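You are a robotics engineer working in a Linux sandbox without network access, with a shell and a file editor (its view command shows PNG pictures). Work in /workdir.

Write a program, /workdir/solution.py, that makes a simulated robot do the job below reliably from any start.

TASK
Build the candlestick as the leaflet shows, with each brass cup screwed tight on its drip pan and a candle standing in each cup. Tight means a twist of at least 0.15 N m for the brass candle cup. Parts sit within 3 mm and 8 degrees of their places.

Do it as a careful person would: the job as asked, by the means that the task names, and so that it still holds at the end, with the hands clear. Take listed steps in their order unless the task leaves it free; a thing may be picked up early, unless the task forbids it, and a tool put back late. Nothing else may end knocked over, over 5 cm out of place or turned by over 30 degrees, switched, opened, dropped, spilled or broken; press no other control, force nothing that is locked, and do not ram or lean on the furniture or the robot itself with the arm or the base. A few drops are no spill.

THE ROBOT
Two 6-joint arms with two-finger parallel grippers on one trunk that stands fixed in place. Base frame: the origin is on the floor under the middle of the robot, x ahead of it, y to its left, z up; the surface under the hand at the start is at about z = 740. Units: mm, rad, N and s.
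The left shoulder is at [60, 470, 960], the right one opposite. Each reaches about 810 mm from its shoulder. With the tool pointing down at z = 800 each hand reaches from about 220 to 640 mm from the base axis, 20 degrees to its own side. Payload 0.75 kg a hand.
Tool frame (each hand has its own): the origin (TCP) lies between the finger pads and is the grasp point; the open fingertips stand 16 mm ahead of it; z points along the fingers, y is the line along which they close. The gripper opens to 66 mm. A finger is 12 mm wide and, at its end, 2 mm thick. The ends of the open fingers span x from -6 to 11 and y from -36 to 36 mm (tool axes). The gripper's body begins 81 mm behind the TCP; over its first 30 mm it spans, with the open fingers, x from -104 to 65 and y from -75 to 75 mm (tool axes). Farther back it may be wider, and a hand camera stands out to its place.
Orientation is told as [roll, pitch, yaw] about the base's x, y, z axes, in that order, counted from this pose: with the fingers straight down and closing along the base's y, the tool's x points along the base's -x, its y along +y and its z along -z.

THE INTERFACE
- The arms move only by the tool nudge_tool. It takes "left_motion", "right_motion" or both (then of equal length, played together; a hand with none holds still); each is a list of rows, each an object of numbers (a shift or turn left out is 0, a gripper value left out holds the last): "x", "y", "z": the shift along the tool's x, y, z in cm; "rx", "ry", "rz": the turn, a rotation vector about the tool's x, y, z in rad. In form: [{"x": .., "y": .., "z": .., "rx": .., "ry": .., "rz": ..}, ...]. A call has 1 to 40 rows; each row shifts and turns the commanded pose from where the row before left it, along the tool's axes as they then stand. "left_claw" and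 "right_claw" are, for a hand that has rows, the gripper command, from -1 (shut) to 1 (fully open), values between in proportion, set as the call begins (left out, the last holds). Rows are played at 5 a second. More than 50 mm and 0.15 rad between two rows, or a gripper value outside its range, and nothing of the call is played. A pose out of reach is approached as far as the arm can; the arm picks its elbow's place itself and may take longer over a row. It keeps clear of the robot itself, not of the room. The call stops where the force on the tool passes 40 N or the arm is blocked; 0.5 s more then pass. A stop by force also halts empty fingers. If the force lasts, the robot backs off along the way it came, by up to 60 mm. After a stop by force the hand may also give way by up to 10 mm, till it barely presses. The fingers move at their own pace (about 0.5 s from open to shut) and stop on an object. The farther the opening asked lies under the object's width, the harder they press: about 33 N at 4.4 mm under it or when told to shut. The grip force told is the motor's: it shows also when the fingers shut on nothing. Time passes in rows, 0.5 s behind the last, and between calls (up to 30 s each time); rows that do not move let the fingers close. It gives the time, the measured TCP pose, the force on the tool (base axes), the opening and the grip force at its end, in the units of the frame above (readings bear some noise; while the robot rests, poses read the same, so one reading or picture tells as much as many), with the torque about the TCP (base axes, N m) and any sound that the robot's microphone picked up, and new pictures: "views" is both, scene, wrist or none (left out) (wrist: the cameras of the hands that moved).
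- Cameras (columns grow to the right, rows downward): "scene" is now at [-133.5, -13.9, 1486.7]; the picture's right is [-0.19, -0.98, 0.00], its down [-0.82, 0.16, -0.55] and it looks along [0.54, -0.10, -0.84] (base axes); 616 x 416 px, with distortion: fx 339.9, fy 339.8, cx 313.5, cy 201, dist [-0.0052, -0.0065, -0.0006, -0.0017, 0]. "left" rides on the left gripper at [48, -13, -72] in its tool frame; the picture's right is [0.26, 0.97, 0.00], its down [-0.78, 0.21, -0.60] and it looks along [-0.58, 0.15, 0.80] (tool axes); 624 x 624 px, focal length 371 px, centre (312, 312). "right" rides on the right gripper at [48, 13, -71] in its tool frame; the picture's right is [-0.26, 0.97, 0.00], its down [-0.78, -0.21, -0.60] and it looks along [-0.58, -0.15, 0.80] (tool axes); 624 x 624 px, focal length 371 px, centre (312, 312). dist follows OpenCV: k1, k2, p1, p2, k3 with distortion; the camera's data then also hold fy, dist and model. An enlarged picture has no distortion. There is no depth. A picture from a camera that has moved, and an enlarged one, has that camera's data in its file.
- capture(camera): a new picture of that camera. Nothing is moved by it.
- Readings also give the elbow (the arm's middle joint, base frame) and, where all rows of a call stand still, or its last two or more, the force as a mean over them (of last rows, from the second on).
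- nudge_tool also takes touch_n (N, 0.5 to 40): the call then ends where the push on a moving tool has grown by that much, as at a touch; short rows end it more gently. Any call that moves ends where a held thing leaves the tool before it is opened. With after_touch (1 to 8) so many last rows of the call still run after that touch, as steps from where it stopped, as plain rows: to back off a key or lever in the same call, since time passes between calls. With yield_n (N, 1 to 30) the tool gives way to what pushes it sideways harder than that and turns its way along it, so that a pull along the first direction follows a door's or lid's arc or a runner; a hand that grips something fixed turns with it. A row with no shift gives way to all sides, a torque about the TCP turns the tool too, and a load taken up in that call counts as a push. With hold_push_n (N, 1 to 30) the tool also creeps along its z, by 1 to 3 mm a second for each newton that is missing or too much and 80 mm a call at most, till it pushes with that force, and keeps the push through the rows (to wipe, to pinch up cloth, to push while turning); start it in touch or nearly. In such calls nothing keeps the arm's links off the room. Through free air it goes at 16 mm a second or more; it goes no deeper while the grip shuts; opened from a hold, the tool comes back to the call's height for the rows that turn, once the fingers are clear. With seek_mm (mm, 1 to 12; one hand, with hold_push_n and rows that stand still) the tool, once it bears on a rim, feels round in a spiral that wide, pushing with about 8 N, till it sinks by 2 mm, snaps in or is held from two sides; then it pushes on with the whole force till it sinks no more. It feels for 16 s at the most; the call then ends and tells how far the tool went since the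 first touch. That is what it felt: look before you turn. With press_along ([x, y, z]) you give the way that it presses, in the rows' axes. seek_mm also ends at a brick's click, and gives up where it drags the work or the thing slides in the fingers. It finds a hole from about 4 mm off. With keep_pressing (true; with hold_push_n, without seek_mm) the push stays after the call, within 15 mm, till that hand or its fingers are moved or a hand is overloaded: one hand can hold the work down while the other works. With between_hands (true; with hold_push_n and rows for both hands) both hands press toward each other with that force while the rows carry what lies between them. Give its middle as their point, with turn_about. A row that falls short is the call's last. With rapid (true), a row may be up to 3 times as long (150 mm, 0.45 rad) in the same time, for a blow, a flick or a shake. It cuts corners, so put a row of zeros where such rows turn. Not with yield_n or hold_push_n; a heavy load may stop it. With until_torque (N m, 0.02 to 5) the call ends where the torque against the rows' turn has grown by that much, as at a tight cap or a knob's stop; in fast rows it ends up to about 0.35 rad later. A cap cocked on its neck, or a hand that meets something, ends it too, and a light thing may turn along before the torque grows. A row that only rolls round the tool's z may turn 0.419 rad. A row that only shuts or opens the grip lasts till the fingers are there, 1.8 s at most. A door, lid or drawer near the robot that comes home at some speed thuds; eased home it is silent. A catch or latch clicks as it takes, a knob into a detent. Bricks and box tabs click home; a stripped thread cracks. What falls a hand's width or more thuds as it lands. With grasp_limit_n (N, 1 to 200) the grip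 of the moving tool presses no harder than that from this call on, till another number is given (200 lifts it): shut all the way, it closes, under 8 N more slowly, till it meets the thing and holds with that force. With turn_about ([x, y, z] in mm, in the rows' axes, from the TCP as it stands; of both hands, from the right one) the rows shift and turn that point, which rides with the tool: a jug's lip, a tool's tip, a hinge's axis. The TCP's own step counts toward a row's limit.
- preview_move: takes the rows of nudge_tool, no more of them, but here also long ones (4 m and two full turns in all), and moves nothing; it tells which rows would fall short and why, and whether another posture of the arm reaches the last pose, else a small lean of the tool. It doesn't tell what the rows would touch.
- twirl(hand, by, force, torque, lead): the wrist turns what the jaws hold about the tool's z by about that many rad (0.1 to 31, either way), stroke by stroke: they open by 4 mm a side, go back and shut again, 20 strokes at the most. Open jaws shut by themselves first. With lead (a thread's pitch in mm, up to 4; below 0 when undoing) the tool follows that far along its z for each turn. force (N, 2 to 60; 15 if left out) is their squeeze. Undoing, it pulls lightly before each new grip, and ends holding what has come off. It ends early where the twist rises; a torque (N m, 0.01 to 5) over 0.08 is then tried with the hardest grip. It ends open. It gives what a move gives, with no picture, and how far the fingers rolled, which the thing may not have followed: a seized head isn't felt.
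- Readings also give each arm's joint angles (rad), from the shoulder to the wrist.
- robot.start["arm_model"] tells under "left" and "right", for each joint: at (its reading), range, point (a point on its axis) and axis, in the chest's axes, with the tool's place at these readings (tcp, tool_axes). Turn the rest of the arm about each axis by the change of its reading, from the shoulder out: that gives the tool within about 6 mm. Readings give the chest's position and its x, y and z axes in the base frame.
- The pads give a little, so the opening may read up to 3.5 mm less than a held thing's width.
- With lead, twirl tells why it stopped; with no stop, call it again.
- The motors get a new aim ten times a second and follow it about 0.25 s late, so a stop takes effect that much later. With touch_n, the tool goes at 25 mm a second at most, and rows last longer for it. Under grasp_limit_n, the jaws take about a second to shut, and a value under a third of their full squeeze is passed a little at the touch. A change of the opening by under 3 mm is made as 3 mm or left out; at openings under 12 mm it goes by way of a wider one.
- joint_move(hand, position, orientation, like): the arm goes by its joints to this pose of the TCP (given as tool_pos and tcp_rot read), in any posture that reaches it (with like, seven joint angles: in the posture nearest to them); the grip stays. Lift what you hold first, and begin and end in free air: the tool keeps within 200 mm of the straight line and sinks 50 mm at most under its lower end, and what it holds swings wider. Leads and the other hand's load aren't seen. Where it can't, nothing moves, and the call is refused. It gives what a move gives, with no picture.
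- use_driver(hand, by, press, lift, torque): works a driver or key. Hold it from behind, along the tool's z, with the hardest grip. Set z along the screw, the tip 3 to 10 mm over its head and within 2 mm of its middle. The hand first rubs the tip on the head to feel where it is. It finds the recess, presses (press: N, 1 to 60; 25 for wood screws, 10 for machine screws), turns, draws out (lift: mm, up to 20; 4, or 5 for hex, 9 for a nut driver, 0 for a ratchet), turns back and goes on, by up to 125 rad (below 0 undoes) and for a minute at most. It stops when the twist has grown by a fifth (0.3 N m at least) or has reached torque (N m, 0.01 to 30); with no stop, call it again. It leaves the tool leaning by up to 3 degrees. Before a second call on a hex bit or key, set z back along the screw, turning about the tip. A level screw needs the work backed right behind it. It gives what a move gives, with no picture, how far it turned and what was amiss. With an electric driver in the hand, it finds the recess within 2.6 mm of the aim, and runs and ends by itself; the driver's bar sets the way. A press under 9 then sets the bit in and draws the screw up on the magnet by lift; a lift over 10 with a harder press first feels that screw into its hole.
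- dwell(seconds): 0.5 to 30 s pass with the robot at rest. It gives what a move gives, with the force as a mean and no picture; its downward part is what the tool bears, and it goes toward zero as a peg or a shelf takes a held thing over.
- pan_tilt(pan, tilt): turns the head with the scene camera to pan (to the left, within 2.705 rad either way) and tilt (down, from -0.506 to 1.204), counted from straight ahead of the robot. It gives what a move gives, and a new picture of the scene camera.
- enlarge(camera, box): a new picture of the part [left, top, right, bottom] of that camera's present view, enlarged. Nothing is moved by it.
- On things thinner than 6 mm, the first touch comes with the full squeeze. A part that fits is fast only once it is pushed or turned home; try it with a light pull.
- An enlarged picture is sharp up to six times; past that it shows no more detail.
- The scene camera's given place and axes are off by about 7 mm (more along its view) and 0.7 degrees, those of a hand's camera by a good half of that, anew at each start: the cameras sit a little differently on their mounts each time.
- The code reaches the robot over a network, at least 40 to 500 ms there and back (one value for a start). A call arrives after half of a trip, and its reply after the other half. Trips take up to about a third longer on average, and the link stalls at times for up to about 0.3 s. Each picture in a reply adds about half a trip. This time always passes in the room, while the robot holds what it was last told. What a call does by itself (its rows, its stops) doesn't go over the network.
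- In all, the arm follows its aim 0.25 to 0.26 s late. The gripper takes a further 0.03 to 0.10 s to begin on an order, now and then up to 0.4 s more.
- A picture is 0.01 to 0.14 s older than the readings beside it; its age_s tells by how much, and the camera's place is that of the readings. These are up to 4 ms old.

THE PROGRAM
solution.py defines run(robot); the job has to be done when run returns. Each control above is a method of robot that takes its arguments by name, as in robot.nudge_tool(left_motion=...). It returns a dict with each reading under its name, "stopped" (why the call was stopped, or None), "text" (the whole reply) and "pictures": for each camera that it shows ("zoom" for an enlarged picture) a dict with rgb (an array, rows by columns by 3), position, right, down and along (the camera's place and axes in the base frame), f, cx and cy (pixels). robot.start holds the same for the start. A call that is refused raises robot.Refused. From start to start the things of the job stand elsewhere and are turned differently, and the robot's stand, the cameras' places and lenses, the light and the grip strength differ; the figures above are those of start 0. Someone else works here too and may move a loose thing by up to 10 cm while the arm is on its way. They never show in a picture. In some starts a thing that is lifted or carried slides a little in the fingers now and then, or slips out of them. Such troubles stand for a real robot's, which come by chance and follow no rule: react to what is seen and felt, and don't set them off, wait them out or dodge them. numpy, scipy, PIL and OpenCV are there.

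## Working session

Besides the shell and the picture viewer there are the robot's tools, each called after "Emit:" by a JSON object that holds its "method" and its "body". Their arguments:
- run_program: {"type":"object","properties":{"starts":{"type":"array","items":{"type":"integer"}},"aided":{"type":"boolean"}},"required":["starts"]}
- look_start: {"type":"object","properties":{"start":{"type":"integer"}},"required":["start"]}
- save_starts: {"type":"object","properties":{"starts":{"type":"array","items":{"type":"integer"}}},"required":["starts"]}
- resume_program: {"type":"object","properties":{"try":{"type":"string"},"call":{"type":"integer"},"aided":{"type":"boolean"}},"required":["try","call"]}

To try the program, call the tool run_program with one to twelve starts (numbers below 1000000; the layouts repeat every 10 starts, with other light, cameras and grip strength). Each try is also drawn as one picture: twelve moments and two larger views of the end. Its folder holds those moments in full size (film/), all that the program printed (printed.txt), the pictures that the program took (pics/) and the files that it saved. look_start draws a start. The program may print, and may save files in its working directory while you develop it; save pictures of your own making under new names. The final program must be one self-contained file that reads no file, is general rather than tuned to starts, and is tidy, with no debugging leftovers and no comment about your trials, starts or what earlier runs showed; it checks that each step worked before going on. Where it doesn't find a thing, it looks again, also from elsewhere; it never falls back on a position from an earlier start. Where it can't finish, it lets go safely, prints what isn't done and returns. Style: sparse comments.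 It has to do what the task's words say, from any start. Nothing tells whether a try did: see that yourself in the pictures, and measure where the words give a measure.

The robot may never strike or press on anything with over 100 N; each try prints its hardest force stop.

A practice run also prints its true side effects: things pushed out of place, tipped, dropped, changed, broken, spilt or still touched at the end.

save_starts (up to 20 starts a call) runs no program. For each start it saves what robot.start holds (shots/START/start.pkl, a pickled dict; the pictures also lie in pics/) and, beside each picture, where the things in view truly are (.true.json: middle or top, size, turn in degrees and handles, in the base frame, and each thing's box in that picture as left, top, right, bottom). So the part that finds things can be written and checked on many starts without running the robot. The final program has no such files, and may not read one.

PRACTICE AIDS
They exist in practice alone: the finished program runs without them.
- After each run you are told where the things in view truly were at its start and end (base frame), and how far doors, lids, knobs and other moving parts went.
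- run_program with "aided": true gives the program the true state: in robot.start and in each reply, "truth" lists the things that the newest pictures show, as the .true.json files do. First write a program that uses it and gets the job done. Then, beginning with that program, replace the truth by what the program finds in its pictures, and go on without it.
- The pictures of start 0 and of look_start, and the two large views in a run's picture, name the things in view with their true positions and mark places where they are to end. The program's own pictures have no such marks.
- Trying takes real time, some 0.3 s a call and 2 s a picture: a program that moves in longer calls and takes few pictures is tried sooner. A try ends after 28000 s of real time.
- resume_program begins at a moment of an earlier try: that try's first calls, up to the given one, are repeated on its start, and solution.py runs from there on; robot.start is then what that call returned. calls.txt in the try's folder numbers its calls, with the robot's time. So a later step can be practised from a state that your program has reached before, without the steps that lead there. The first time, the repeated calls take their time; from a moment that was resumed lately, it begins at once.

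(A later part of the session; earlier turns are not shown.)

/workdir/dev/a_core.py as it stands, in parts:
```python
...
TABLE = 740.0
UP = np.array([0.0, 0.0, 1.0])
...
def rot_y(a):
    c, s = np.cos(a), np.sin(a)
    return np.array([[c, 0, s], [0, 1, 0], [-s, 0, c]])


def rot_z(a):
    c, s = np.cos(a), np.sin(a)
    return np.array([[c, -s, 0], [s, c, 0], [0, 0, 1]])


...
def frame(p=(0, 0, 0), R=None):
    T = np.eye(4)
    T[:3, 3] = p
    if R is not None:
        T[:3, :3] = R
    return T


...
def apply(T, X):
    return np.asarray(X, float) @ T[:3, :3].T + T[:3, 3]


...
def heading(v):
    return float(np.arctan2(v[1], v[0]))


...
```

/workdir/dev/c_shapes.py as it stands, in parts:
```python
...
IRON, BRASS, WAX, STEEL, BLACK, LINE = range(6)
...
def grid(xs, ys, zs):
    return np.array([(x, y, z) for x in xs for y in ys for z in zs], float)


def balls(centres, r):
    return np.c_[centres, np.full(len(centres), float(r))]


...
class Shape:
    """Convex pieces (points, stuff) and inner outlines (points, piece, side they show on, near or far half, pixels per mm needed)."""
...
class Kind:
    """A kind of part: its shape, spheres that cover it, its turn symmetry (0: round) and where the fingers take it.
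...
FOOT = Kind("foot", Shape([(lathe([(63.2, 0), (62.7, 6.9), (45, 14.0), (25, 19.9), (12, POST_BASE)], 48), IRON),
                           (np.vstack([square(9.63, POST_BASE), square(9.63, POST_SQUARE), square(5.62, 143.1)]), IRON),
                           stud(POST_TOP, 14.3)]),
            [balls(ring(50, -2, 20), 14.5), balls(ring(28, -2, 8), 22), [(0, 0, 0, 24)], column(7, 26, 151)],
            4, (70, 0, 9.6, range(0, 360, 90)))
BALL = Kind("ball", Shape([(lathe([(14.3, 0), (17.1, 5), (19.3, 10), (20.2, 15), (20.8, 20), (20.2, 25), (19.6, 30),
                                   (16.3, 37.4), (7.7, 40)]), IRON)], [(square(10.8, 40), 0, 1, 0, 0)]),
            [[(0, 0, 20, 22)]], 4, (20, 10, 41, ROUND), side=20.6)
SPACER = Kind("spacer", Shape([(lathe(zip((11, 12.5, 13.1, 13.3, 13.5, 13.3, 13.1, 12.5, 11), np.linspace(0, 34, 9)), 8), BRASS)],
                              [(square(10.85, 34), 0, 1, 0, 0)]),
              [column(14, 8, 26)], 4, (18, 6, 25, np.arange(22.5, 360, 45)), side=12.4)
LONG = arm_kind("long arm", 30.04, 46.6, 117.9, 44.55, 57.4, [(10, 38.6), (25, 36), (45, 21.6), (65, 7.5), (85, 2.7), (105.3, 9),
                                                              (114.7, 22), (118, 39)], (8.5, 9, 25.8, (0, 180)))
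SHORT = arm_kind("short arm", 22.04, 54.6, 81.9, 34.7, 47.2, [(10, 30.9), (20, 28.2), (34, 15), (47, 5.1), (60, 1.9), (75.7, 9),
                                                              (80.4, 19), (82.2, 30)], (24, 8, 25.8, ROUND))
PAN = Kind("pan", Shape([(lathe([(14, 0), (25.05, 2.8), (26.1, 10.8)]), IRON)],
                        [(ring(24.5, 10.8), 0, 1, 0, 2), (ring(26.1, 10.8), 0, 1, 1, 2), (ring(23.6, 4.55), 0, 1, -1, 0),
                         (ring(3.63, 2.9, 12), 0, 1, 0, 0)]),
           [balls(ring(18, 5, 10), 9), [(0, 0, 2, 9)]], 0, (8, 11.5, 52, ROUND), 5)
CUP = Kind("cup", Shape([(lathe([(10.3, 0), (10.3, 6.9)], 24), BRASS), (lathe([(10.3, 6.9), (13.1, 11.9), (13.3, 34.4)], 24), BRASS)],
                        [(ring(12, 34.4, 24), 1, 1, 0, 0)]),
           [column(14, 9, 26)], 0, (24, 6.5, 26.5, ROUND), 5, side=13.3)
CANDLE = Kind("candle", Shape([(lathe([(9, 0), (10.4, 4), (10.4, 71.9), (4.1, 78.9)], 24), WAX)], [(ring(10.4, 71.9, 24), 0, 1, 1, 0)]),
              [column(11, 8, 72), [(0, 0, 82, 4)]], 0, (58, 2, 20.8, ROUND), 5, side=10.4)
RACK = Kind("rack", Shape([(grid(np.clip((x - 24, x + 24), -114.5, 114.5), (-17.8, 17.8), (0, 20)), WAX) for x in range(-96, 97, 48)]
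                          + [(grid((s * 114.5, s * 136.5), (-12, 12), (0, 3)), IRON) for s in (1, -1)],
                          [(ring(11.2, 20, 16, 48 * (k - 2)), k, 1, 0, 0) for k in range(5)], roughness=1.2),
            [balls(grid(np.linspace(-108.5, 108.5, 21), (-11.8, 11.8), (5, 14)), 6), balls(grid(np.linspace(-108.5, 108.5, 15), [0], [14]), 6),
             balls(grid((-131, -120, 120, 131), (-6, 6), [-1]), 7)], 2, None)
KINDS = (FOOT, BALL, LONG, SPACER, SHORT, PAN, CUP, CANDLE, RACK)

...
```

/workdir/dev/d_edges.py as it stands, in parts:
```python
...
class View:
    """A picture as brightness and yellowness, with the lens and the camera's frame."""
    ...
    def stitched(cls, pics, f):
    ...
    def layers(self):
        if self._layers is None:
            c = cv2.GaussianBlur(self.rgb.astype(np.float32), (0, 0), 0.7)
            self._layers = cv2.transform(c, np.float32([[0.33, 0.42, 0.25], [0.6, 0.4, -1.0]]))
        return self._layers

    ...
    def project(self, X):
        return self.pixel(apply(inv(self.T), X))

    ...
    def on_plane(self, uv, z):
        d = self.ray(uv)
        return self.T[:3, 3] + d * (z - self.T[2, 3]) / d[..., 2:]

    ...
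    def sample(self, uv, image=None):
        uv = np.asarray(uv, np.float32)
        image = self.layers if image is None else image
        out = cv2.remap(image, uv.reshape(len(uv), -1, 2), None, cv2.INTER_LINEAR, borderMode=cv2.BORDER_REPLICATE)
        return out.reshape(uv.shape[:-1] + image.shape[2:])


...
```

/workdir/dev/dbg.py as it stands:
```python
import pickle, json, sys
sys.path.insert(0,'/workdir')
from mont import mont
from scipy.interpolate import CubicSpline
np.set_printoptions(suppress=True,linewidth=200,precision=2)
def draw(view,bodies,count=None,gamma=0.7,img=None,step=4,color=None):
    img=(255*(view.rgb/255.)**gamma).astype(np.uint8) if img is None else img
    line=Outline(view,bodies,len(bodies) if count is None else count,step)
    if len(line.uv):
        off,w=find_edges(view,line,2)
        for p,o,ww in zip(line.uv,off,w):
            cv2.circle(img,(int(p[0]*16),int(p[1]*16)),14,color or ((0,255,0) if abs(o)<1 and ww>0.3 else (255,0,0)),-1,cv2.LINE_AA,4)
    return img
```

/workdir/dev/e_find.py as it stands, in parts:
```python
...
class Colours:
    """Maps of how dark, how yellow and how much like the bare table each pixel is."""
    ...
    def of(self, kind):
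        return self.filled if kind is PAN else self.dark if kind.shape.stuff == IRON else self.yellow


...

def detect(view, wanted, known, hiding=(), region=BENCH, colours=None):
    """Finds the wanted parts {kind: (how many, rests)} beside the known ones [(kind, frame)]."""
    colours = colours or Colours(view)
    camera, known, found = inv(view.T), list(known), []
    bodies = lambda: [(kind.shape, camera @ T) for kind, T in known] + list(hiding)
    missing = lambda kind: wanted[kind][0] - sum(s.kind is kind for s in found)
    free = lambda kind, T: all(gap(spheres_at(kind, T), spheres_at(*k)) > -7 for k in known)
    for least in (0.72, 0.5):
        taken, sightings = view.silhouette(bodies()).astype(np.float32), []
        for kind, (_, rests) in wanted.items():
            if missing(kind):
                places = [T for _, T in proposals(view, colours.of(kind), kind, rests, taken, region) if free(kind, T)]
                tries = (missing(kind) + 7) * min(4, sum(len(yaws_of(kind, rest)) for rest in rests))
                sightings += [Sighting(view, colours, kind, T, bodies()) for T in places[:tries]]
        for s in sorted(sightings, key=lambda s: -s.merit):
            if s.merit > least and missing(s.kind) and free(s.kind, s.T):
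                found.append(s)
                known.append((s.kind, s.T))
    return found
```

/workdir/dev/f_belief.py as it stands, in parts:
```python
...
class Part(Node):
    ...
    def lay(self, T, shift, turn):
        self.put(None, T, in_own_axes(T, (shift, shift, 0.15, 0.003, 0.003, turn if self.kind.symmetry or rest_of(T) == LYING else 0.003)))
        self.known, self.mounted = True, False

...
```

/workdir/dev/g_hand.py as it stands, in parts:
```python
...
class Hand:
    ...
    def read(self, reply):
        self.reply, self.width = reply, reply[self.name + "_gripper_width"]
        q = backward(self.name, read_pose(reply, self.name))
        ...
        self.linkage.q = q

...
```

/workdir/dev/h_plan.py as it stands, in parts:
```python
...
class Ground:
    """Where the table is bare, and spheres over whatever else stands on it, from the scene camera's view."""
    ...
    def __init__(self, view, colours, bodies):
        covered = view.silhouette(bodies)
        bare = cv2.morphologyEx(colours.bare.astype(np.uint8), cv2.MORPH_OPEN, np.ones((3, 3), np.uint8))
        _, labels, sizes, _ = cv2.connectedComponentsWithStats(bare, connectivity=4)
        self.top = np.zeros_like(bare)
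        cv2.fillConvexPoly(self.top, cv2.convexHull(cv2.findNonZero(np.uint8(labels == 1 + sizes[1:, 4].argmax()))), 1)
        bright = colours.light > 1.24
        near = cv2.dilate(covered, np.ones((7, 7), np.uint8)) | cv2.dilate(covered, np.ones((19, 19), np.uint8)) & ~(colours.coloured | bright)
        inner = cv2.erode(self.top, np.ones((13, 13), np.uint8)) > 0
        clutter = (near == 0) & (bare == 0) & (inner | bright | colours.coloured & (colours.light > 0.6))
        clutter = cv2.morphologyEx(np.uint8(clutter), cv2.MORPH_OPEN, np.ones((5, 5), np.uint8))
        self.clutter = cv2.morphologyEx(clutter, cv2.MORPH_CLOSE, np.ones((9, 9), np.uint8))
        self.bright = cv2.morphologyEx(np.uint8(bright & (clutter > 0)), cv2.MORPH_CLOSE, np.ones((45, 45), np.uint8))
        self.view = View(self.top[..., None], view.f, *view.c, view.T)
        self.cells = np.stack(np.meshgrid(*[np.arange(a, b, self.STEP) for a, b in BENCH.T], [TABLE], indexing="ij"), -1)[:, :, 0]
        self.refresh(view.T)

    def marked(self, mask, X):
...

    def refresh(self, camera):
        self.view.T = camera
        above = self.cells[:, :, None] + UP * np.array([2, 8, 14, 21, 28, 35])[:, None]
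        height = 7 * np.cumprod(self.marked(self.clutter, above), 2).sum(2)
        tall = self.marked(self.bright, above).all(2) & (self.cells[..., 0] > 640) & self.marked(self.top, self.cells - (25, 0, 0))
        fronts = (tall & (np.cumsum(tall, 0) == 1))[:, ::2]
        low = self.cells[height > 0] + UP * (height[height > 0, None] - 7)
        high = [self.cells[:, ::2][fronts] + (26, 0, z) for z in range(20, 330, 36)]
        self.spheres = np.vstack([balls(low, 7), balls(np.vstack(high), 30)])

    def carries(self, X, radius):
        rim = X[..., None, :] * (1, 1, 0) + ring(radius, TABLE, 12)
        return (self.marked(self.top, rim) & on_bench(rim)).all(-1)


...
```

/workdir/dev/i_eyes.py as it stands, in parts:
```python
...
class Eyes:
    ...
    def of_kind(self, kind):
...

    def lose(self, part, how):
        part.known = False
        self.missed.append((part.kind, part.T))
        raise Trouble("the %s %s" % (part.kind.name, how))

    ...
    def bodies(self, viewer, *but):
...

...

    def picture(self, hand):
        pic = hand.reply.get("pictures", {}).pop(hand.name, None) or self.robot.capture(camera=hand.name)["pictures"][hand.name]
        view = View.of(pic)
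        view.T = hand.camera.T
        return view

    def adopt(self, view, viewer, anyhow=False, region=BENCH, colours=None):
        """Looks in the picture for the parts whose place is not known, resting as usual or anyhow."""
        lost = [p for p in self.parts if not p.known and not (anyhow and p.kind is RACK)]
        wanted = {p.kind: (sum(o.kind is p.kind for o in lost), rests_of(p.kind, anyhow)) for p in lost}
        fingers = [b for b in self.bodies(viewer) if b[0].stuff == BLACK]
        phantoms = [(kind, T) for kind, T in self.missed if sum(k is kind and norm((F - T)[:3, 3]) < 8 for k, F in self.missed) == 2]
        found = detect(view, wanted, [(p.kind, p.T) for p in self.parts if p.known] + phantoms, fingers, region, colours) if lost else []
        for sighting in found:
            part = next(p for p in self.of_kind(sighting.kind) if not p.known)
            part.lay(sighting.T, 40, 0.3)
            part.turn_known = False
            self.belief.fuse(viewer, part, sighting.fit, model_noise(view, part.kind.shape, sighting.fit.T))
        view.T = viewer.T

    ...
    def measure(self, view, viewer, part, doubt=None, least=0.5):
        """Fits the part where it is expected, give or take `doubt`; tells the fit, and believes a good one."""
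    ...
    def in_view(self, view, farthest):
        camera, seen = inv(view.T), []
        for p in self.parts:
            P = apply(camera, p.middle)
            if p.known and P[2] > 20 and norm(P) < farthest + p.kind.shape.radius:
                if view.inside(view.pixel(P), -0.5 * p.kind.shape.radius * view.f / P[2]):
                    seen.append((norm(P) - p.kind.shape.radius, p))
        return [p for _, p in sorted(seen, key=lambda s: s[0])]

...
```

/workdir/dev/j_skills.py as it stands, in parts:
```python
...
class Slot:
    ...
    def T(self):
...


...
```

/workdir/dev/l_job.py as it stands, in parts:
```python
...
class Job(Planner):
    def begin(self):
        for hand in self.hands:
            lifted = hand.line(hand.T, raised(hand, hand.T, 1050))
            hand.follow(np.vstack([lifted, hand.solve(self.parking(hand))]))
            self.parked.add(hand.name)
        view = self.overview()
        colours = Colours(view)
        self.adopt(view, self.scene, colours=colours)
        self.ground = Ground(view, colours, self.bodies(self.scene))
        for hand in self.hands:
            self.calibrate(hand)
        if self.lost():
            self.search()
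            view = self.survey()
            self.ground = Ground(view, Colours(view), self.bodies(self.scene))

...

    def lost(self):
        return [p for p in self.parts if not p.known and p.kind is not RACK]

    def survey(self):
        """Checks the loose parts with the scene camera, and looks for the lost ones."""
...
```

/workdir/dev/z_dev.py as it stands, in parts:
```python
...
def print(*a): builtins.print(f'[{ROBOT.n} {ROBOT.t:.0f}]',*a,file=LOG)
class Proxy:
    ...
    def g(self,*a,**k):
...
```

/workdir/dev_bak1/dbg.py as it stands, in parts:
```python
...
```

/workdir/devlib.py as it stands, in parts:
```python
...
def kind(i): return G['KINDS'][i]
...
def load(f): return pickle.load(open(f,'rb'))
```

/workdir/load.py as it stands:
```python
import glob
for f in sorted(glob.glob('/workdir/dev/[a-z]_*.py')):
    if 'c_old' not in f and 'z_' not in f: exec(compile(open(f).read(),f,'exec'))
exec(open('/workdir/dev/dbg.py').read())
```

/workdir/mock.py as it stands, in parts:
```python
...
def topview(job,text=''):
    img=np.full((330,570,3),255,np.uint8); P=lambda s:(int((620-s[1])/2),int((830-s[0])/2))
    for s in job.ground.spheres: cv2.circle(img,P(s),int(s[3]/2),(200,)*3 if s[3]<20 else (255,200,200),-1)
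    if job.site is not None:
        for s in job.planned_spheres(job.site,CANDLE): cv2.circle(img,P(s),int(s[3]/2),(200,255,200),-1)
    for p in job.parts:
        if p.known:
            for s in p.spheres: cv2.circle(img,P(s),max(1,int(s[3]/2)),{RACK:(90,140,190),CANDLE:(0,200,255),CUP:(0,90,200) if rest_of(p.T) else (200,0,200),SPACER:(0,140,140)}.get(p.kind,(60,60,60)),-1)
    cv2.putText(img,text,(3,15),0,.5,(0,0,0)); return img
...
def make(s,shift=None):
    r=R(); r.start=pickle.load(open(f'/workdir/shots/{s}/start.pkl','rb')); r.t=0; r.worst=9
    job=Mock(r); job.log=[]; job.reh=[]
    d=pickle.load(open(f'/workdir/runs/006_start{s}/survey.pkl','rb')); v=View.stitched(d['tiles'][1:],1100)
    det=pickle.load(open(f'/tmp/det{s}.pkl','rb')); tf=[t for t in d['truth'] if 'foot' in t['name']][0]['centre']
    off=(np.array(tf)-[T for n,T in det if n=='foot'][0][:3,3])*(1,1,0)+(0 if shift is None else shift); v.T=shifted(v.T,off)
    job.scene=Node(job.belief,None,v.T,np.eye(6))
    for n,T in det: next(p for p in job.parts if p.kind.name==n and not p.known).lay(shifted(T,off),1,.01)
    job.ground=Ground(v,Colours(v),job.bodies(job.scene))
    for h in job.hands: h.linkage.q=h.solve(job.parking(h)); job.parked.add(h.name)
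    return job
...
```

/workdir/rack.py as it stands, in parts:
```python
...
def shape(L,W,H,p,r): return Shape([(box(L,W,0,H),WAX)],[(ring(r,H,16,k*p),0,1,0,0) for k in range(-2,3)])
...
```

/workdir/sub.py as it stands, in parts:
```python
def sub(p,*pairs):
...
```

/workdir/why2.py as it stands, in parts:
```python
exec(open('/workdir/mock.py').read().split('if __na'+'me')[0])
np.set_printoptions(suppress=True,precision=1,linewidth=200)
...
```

View /workdir/m.png

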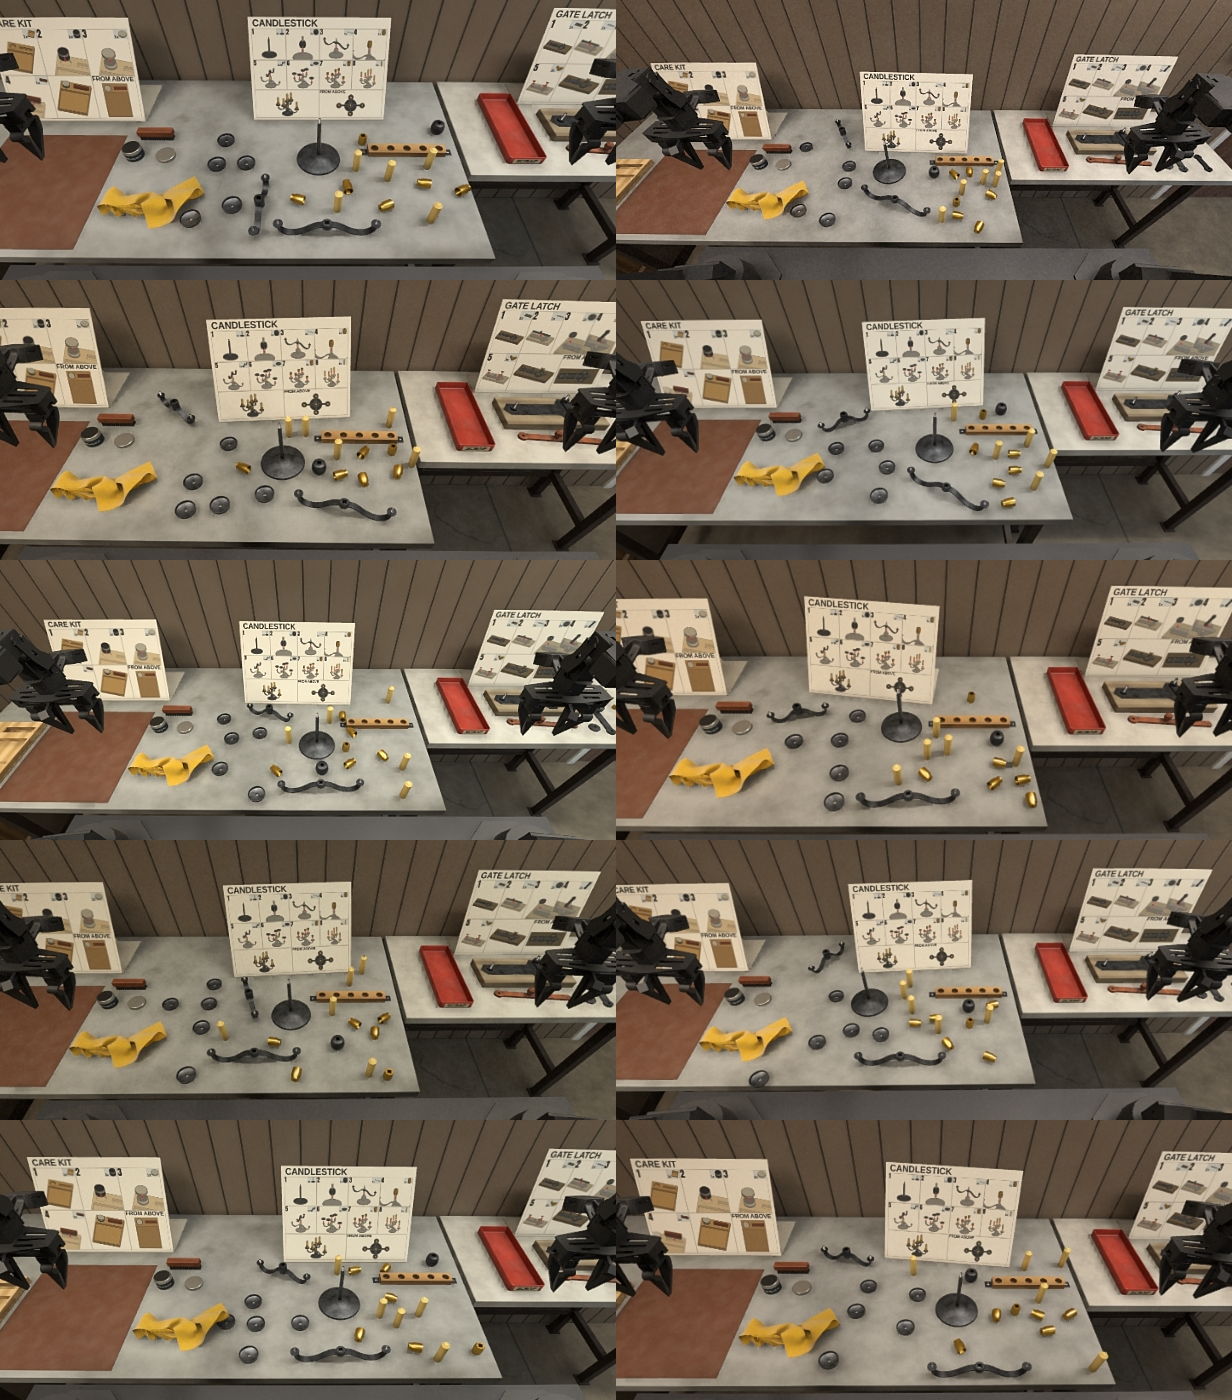

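```bash
cd /workdir; cat > lf2.py <<'E'
exec(open('/workdir/load.py').read())
from scipy.optimize import least_squares
ims=[]
for s in range(10):
    d=pickle.load(open(f'/workdir/runs/006_start{s}/survey.pkl','rb')); v=View.of(d['tiles'][0])
    light=v.layers[...,0]; yel=v.layers[...,1]
    paper=np.percentile(v.sample(v.project(grid([850],range(-250,250,5),range(830,920,10))))[:,0],85)
    mask=np.uint8(light>0.9*paper); mask=cv2.morphologyEx(mask,cv2.MORPH_CLOSE,np.ones((7,7),np.uint8)); mask=cv2.morphologyEx(mask,cv2.MORPH_OPEN,np.ones((3,3),np.uint8))
    n,lab,st,_=cv2.connectedComponentsWithStats(mask); l=v.sample(np.round(v.project(grid([850],range(-250,250,5),range(830,920,10)))),lab.astype(np.float32)).astype(int); k=np.bincount(l[l>0]).argmax()
    hull=cv2.convexHull(cv2.findNonZero(np.uint8(lab==k))); quad=cv2.approxPolyDP(hull,6,True)[:,0]
    tb=v.sample(v.project(grid(range(650,760,10),range(-300,300,10),[740])))[:,0]
    im=v.rgb.copy(); im[mask>0]=im[mask>0]*.6+(0,0,100); cv2.polylines(im,[quad],True,(255,0,0)); ims.append(im[20:220,180:480])
    if len(quad)==4:
        q=quad[np.argsort(quad[:,1])]; top=q[:2][np.argsort(q[:2,0])]; bot=q[2:][np.argsort(q[2:,0])]
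        def f(p):
            x,y,a,W,H,l=p; P=np.array([(0,W/2,0),(0,-W/2,0),(H*np.sin(l),W/2,H*np.cos(l)),(H*np.sin(l),-W/2,H*np.cos(l))])@rot_z(a).T+(x,y,740)
            return (v.project(P)-np.r_[bot,top]).ravel()
        r=least_squares(f,(750,0,0,320,250,.3)); print(s,round(paper),np.percentile(tb,[30,60]).round()/paper,r.x.round(2),np.abs(r.fun).max().round(1))
    else: print(s,round(paper),np.percentile(tb,[30,60]).round()/paper,len(quad))
cv2.imwrite('m.png',np.vstack([np.hstack(ims[i:i+5]) for i in (0,5)])[...,::-1])
E
python3 lf2.py
```

```text
0 203 [0.72 0.77] [781.39 -15.1   -0.   436.95 307.71   0.52] 0.3
1 217 [0.73 0.91] [671.32  55.85  -0.02 425.69 296.61   0.55] 0.8
2 206 [0.7  0.81] [687.42  96.14   0.04 420.81 289.57   0.51] 0.6
3 208 [0.66 0.72] [771.29   7.4    0.07 420.48 299.42   0.52] 0.1
4 230 [0.71 0.79] 5
5 201 [0.71 0.78] [692.59 200.4   -0.14 416.24 291.43   0.53] 0.1
6 189 [0.69 0.77] [738.08  74.27   0.06 431.38 298.29   0.62] 1.5
7 206 [0.72 0.77] [765.74  54.55   0.07 425.14 292.35   0.56] 0.2
8 209 [0.68 0.78] [ 687.34 -110.78   -0.01  420.    291.76    0.56] 0.8
9 197 [0.67 0.9 ] [673.51 -56.9   -0.11 404.72 289.25   0.48] 0.2
```

View /workdir/m.png

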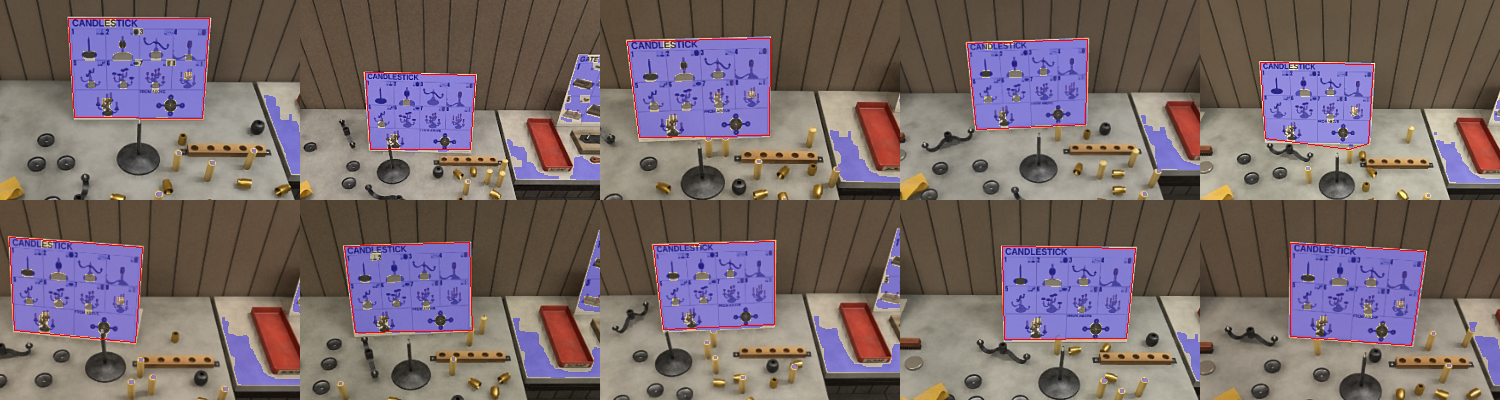

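```bash
cd /workdir; cat sub.py; python3 - <<'E'
from sub import *
sub('dev/c_shapes.py',
('''KINDS = (FOOT, BALL, LONG, SPACER, SHORT, PAN, CUP, CANDLE, RACK)''',
'''LEAFLET = Kind("leaflet", Shape([(grid((0, 2), (-210, 210), (1, 297)) @ rot_y(np.pi / 6).T, STEEL)], roughness=2.0),
               [balls(grid([27], range(-200, 201, 25), range(10, 290, 25)) @ rot_y(np.pi / 6).T, 30)], 1, None)
KINDS = (FOOT, BALL, LONG, SPACER, SHORT, PAN, CUP, CANDLE, RACK, LEAFLET)'''))
sub('dev/e_find.py',
('''def detect(view,''','''def leaflet_in(view):
    """The leaflet's frame, from the upper corners of the brightest sheet before the wall."""
    light = view.layers[..., 0]
    band = np.round(view.project(grid([850], range(-250, 250, 5), range(830, 920, 10))))
    paper = np.uint8(light > 0.88 * np.percentile(view.sample(band)[:, 0], 85))
    labels = cv2.connectedComponents(cv2.morphologyEx(paper, cv2.MORPH_CLOSE, np.ones((7, 7), np.uint8)))[1]
    met = view.sample(band, np.float32(labels)).astype(int)
    uv = cv2.findNonZero(np.uint8(labels == np.bincount(met[met > 0]).argmax()))[:, 0]
    left, right = view.on_plane(uv[(uv @ [[1, -1], [1, 1]]).argmin(0)], TABLE + LEAFLET.height)
    R = rot_z(heading(left - right) - np.pi / 2)
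    return frame((left + right) / 2 - R @ LEAFLET.shape.middle * 2, R)


def detect(view,'''))
s=open('dev/h_plan.py').read()
a=s.index('        bright = colours.light > 1.24'); b=s.index('        self.view = View(self.top')
s=s[:a]+'''        near = cv2.dilate(covered, np.ones((7, 7), np.uint8)) | cv2.dilate(covered, np.ones((41, 41), np.uint8)) & ~colours.coloured
        inner = cv2.erode(self.top, np.ones((13, 13), np.uint8)) > 0
        clutter = (near == 0) & (bare == 0) & (inner | colours.coloured & (colours.light > 0.6))
        clutter = cv2.morphologyEx(np.uint8(clutter), cv2.MORPH_OPEN, np.ones((5, 5), np.uint8))
        self.clutter = cv2.morphologyEx(clutter, cv2.MORPH_CLOSE, np.ones((9, 9), np.uint8))
'''+s[b:]
a=s.index('        tall = self.marked(self.bright'); b=s.index('    def carries')
s=s[:a]+'''        self.spheres = balls(self.cells[height > 0] + UP * (height[height > 0, None] - 7), 7)

'''+s[b:]
open('dev/h_plan.py','w').write(s)
sub('dev/i_eyes.py',
('''        lost = [p for p in self.parts if not p.known and not (anyhow and p.kind is RACK)]
''','''        lost = self.lost() + [p for p in self.of_kind(RACK) if not (p.known or anyhow)]
'''),
('''        found = detect(view, wanted, [(p.kind, p.T) for p in self.parts if p.known] + phantoms, fingers, region, colours) if lost else []
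        for sighting in found:
''','''        known = [(p.kind, p.T) for p in self.parts if p.known and (self.foot.known or not p.mounted)]
        for sighting in detect(view, wanted, known + phantoms, fingers, region, colours) if lost else ():
'''),
('''    def lose(self, part, how):''','''    def lost(self):
        return [p for p in self.parts if not p.known and p.kind.grip]

    def lose(self, part, how):'''),
('''            if p.known and P[2] > 20 and''','''            if p.known and p.kind is not LEAFLET and P[2] > 20 and'''),
('''    def picture(self, hand):''','''    def map_ground(self, view, colours):
        leaflet = self.parts[-1]
        self.wide.T = self.scene.T
        leaflet.lay(leaflet_in(self.wide), 10, 0.02)
        self.measure(view, self.scene, leaflet, least=0.3)
        self.ground = Ground(view, colours, self.bodies(self.scene))

    def picture(self, hand):'''))
sub('dev/l_job.py',
('''        self.ground = Ground(view, colours, self.bodies(self.scene))
        for hand''','''        self.map_ground(view, colours)
        for hand'''),
('''            self.ground = Ground(view, Colours(view), self.bodies(self.scene))''','''            self.map_ground(view, Colours(view))'''),
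('''    def lost(self):
        return [p for p in self.parts if not p.known and p.kind is not RACK]

''',''))
sub('mock.py',('''    job.ground=Ground(v,Colours(v),job.bodies(job.scene))
''','''    job.wide=View.of(d['tiles'][0]); job.belief.P[job.scene.at,job.scene.at]=np.eye(6)*1e-8; job.map_ground(v,Colours(v))
'''),("{RACK:(90,140,190),","{LEAFLET:(255,200,200),RACK:(90,140,190),"))
E
cat > gv.py <<'E'
exec(open('/workdir/mock.py').read().split('if __na'+'me')[0])
ims=[]
for s in map(int,sys.argv[1:]):
    job=make(s); d=pickle.load(open(f'/workdir/runs/006_start{s}/survey.pkl','rb')); v=View.stitched(d['tiles'][1:],1100); g=job.ground
    im=v.rgb.copy(); im[g.clutter>0]=im[g.clutter>0]*.6+(100,0,0); im[g.top==0]//=2
    L=job.parts[-1]; cv2.polylines(im,[cv2.convexHull(g.view.project(apply(L.T,L.kind.shape.V)).astype(np.int32))],True,(0,255,0),2)
    print(s,L.T[:3,3].round(),(L.T-leaflet_in(job.wide))[:3,3].round(1))
    im=cv2.resize(im,(760,380),interpolation=cv2.INTER_AREA); cv2.putText(im,str(s),(5,20),0,.7,(255,255,0),2); ims.append(im)
cv2.imwrite('m.png',np.vstack([np.hstack(ims[i:i+2]) for i in range(0,len(ims),2)])[...,::-1])
E
ls /tmp/det*.pkl | wc -l; python3 gv.py 0 1 2 3 4 5 6 7 8 9
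```

```text
def sub(p,*pairs):
    s=open(p).read()
    for a,b in pairs:
        assert a in s,(p,a)
        s=s.replace(a,b)
    open(p,'w').write(s)
def between(p,a,b):
    s=open(p).read(); i=s.index(a); return s[i:s.index(b,i)] if b else s[i:]
10
0 [739. -21. 740.] [-28.2   8.2  -0. ]
1 [646.  58. 740.] [-10.6   2.9  -0. ]
2 [670.  92. 740.] [-2.2 -1.3  0. ]
3 [765.  14. 740.] [-9.6  3.6 -0. ]
4 [697.  60. 740.] [ 3.4  1.  -0. ]
5 [700. 194. 740.] [ 3.3  0.1 -0. ]
6 [711.  65. 740.] [-8.6  1.5 -0. ]
7 [720.  49. 740.] [-2.4  0.5  0. ]
8 [ 670. -118.  740.] [-0.9 -4.2  0. ]
9 [681. -81. 740.] [ 4.8 -4.1 -0. ]
```

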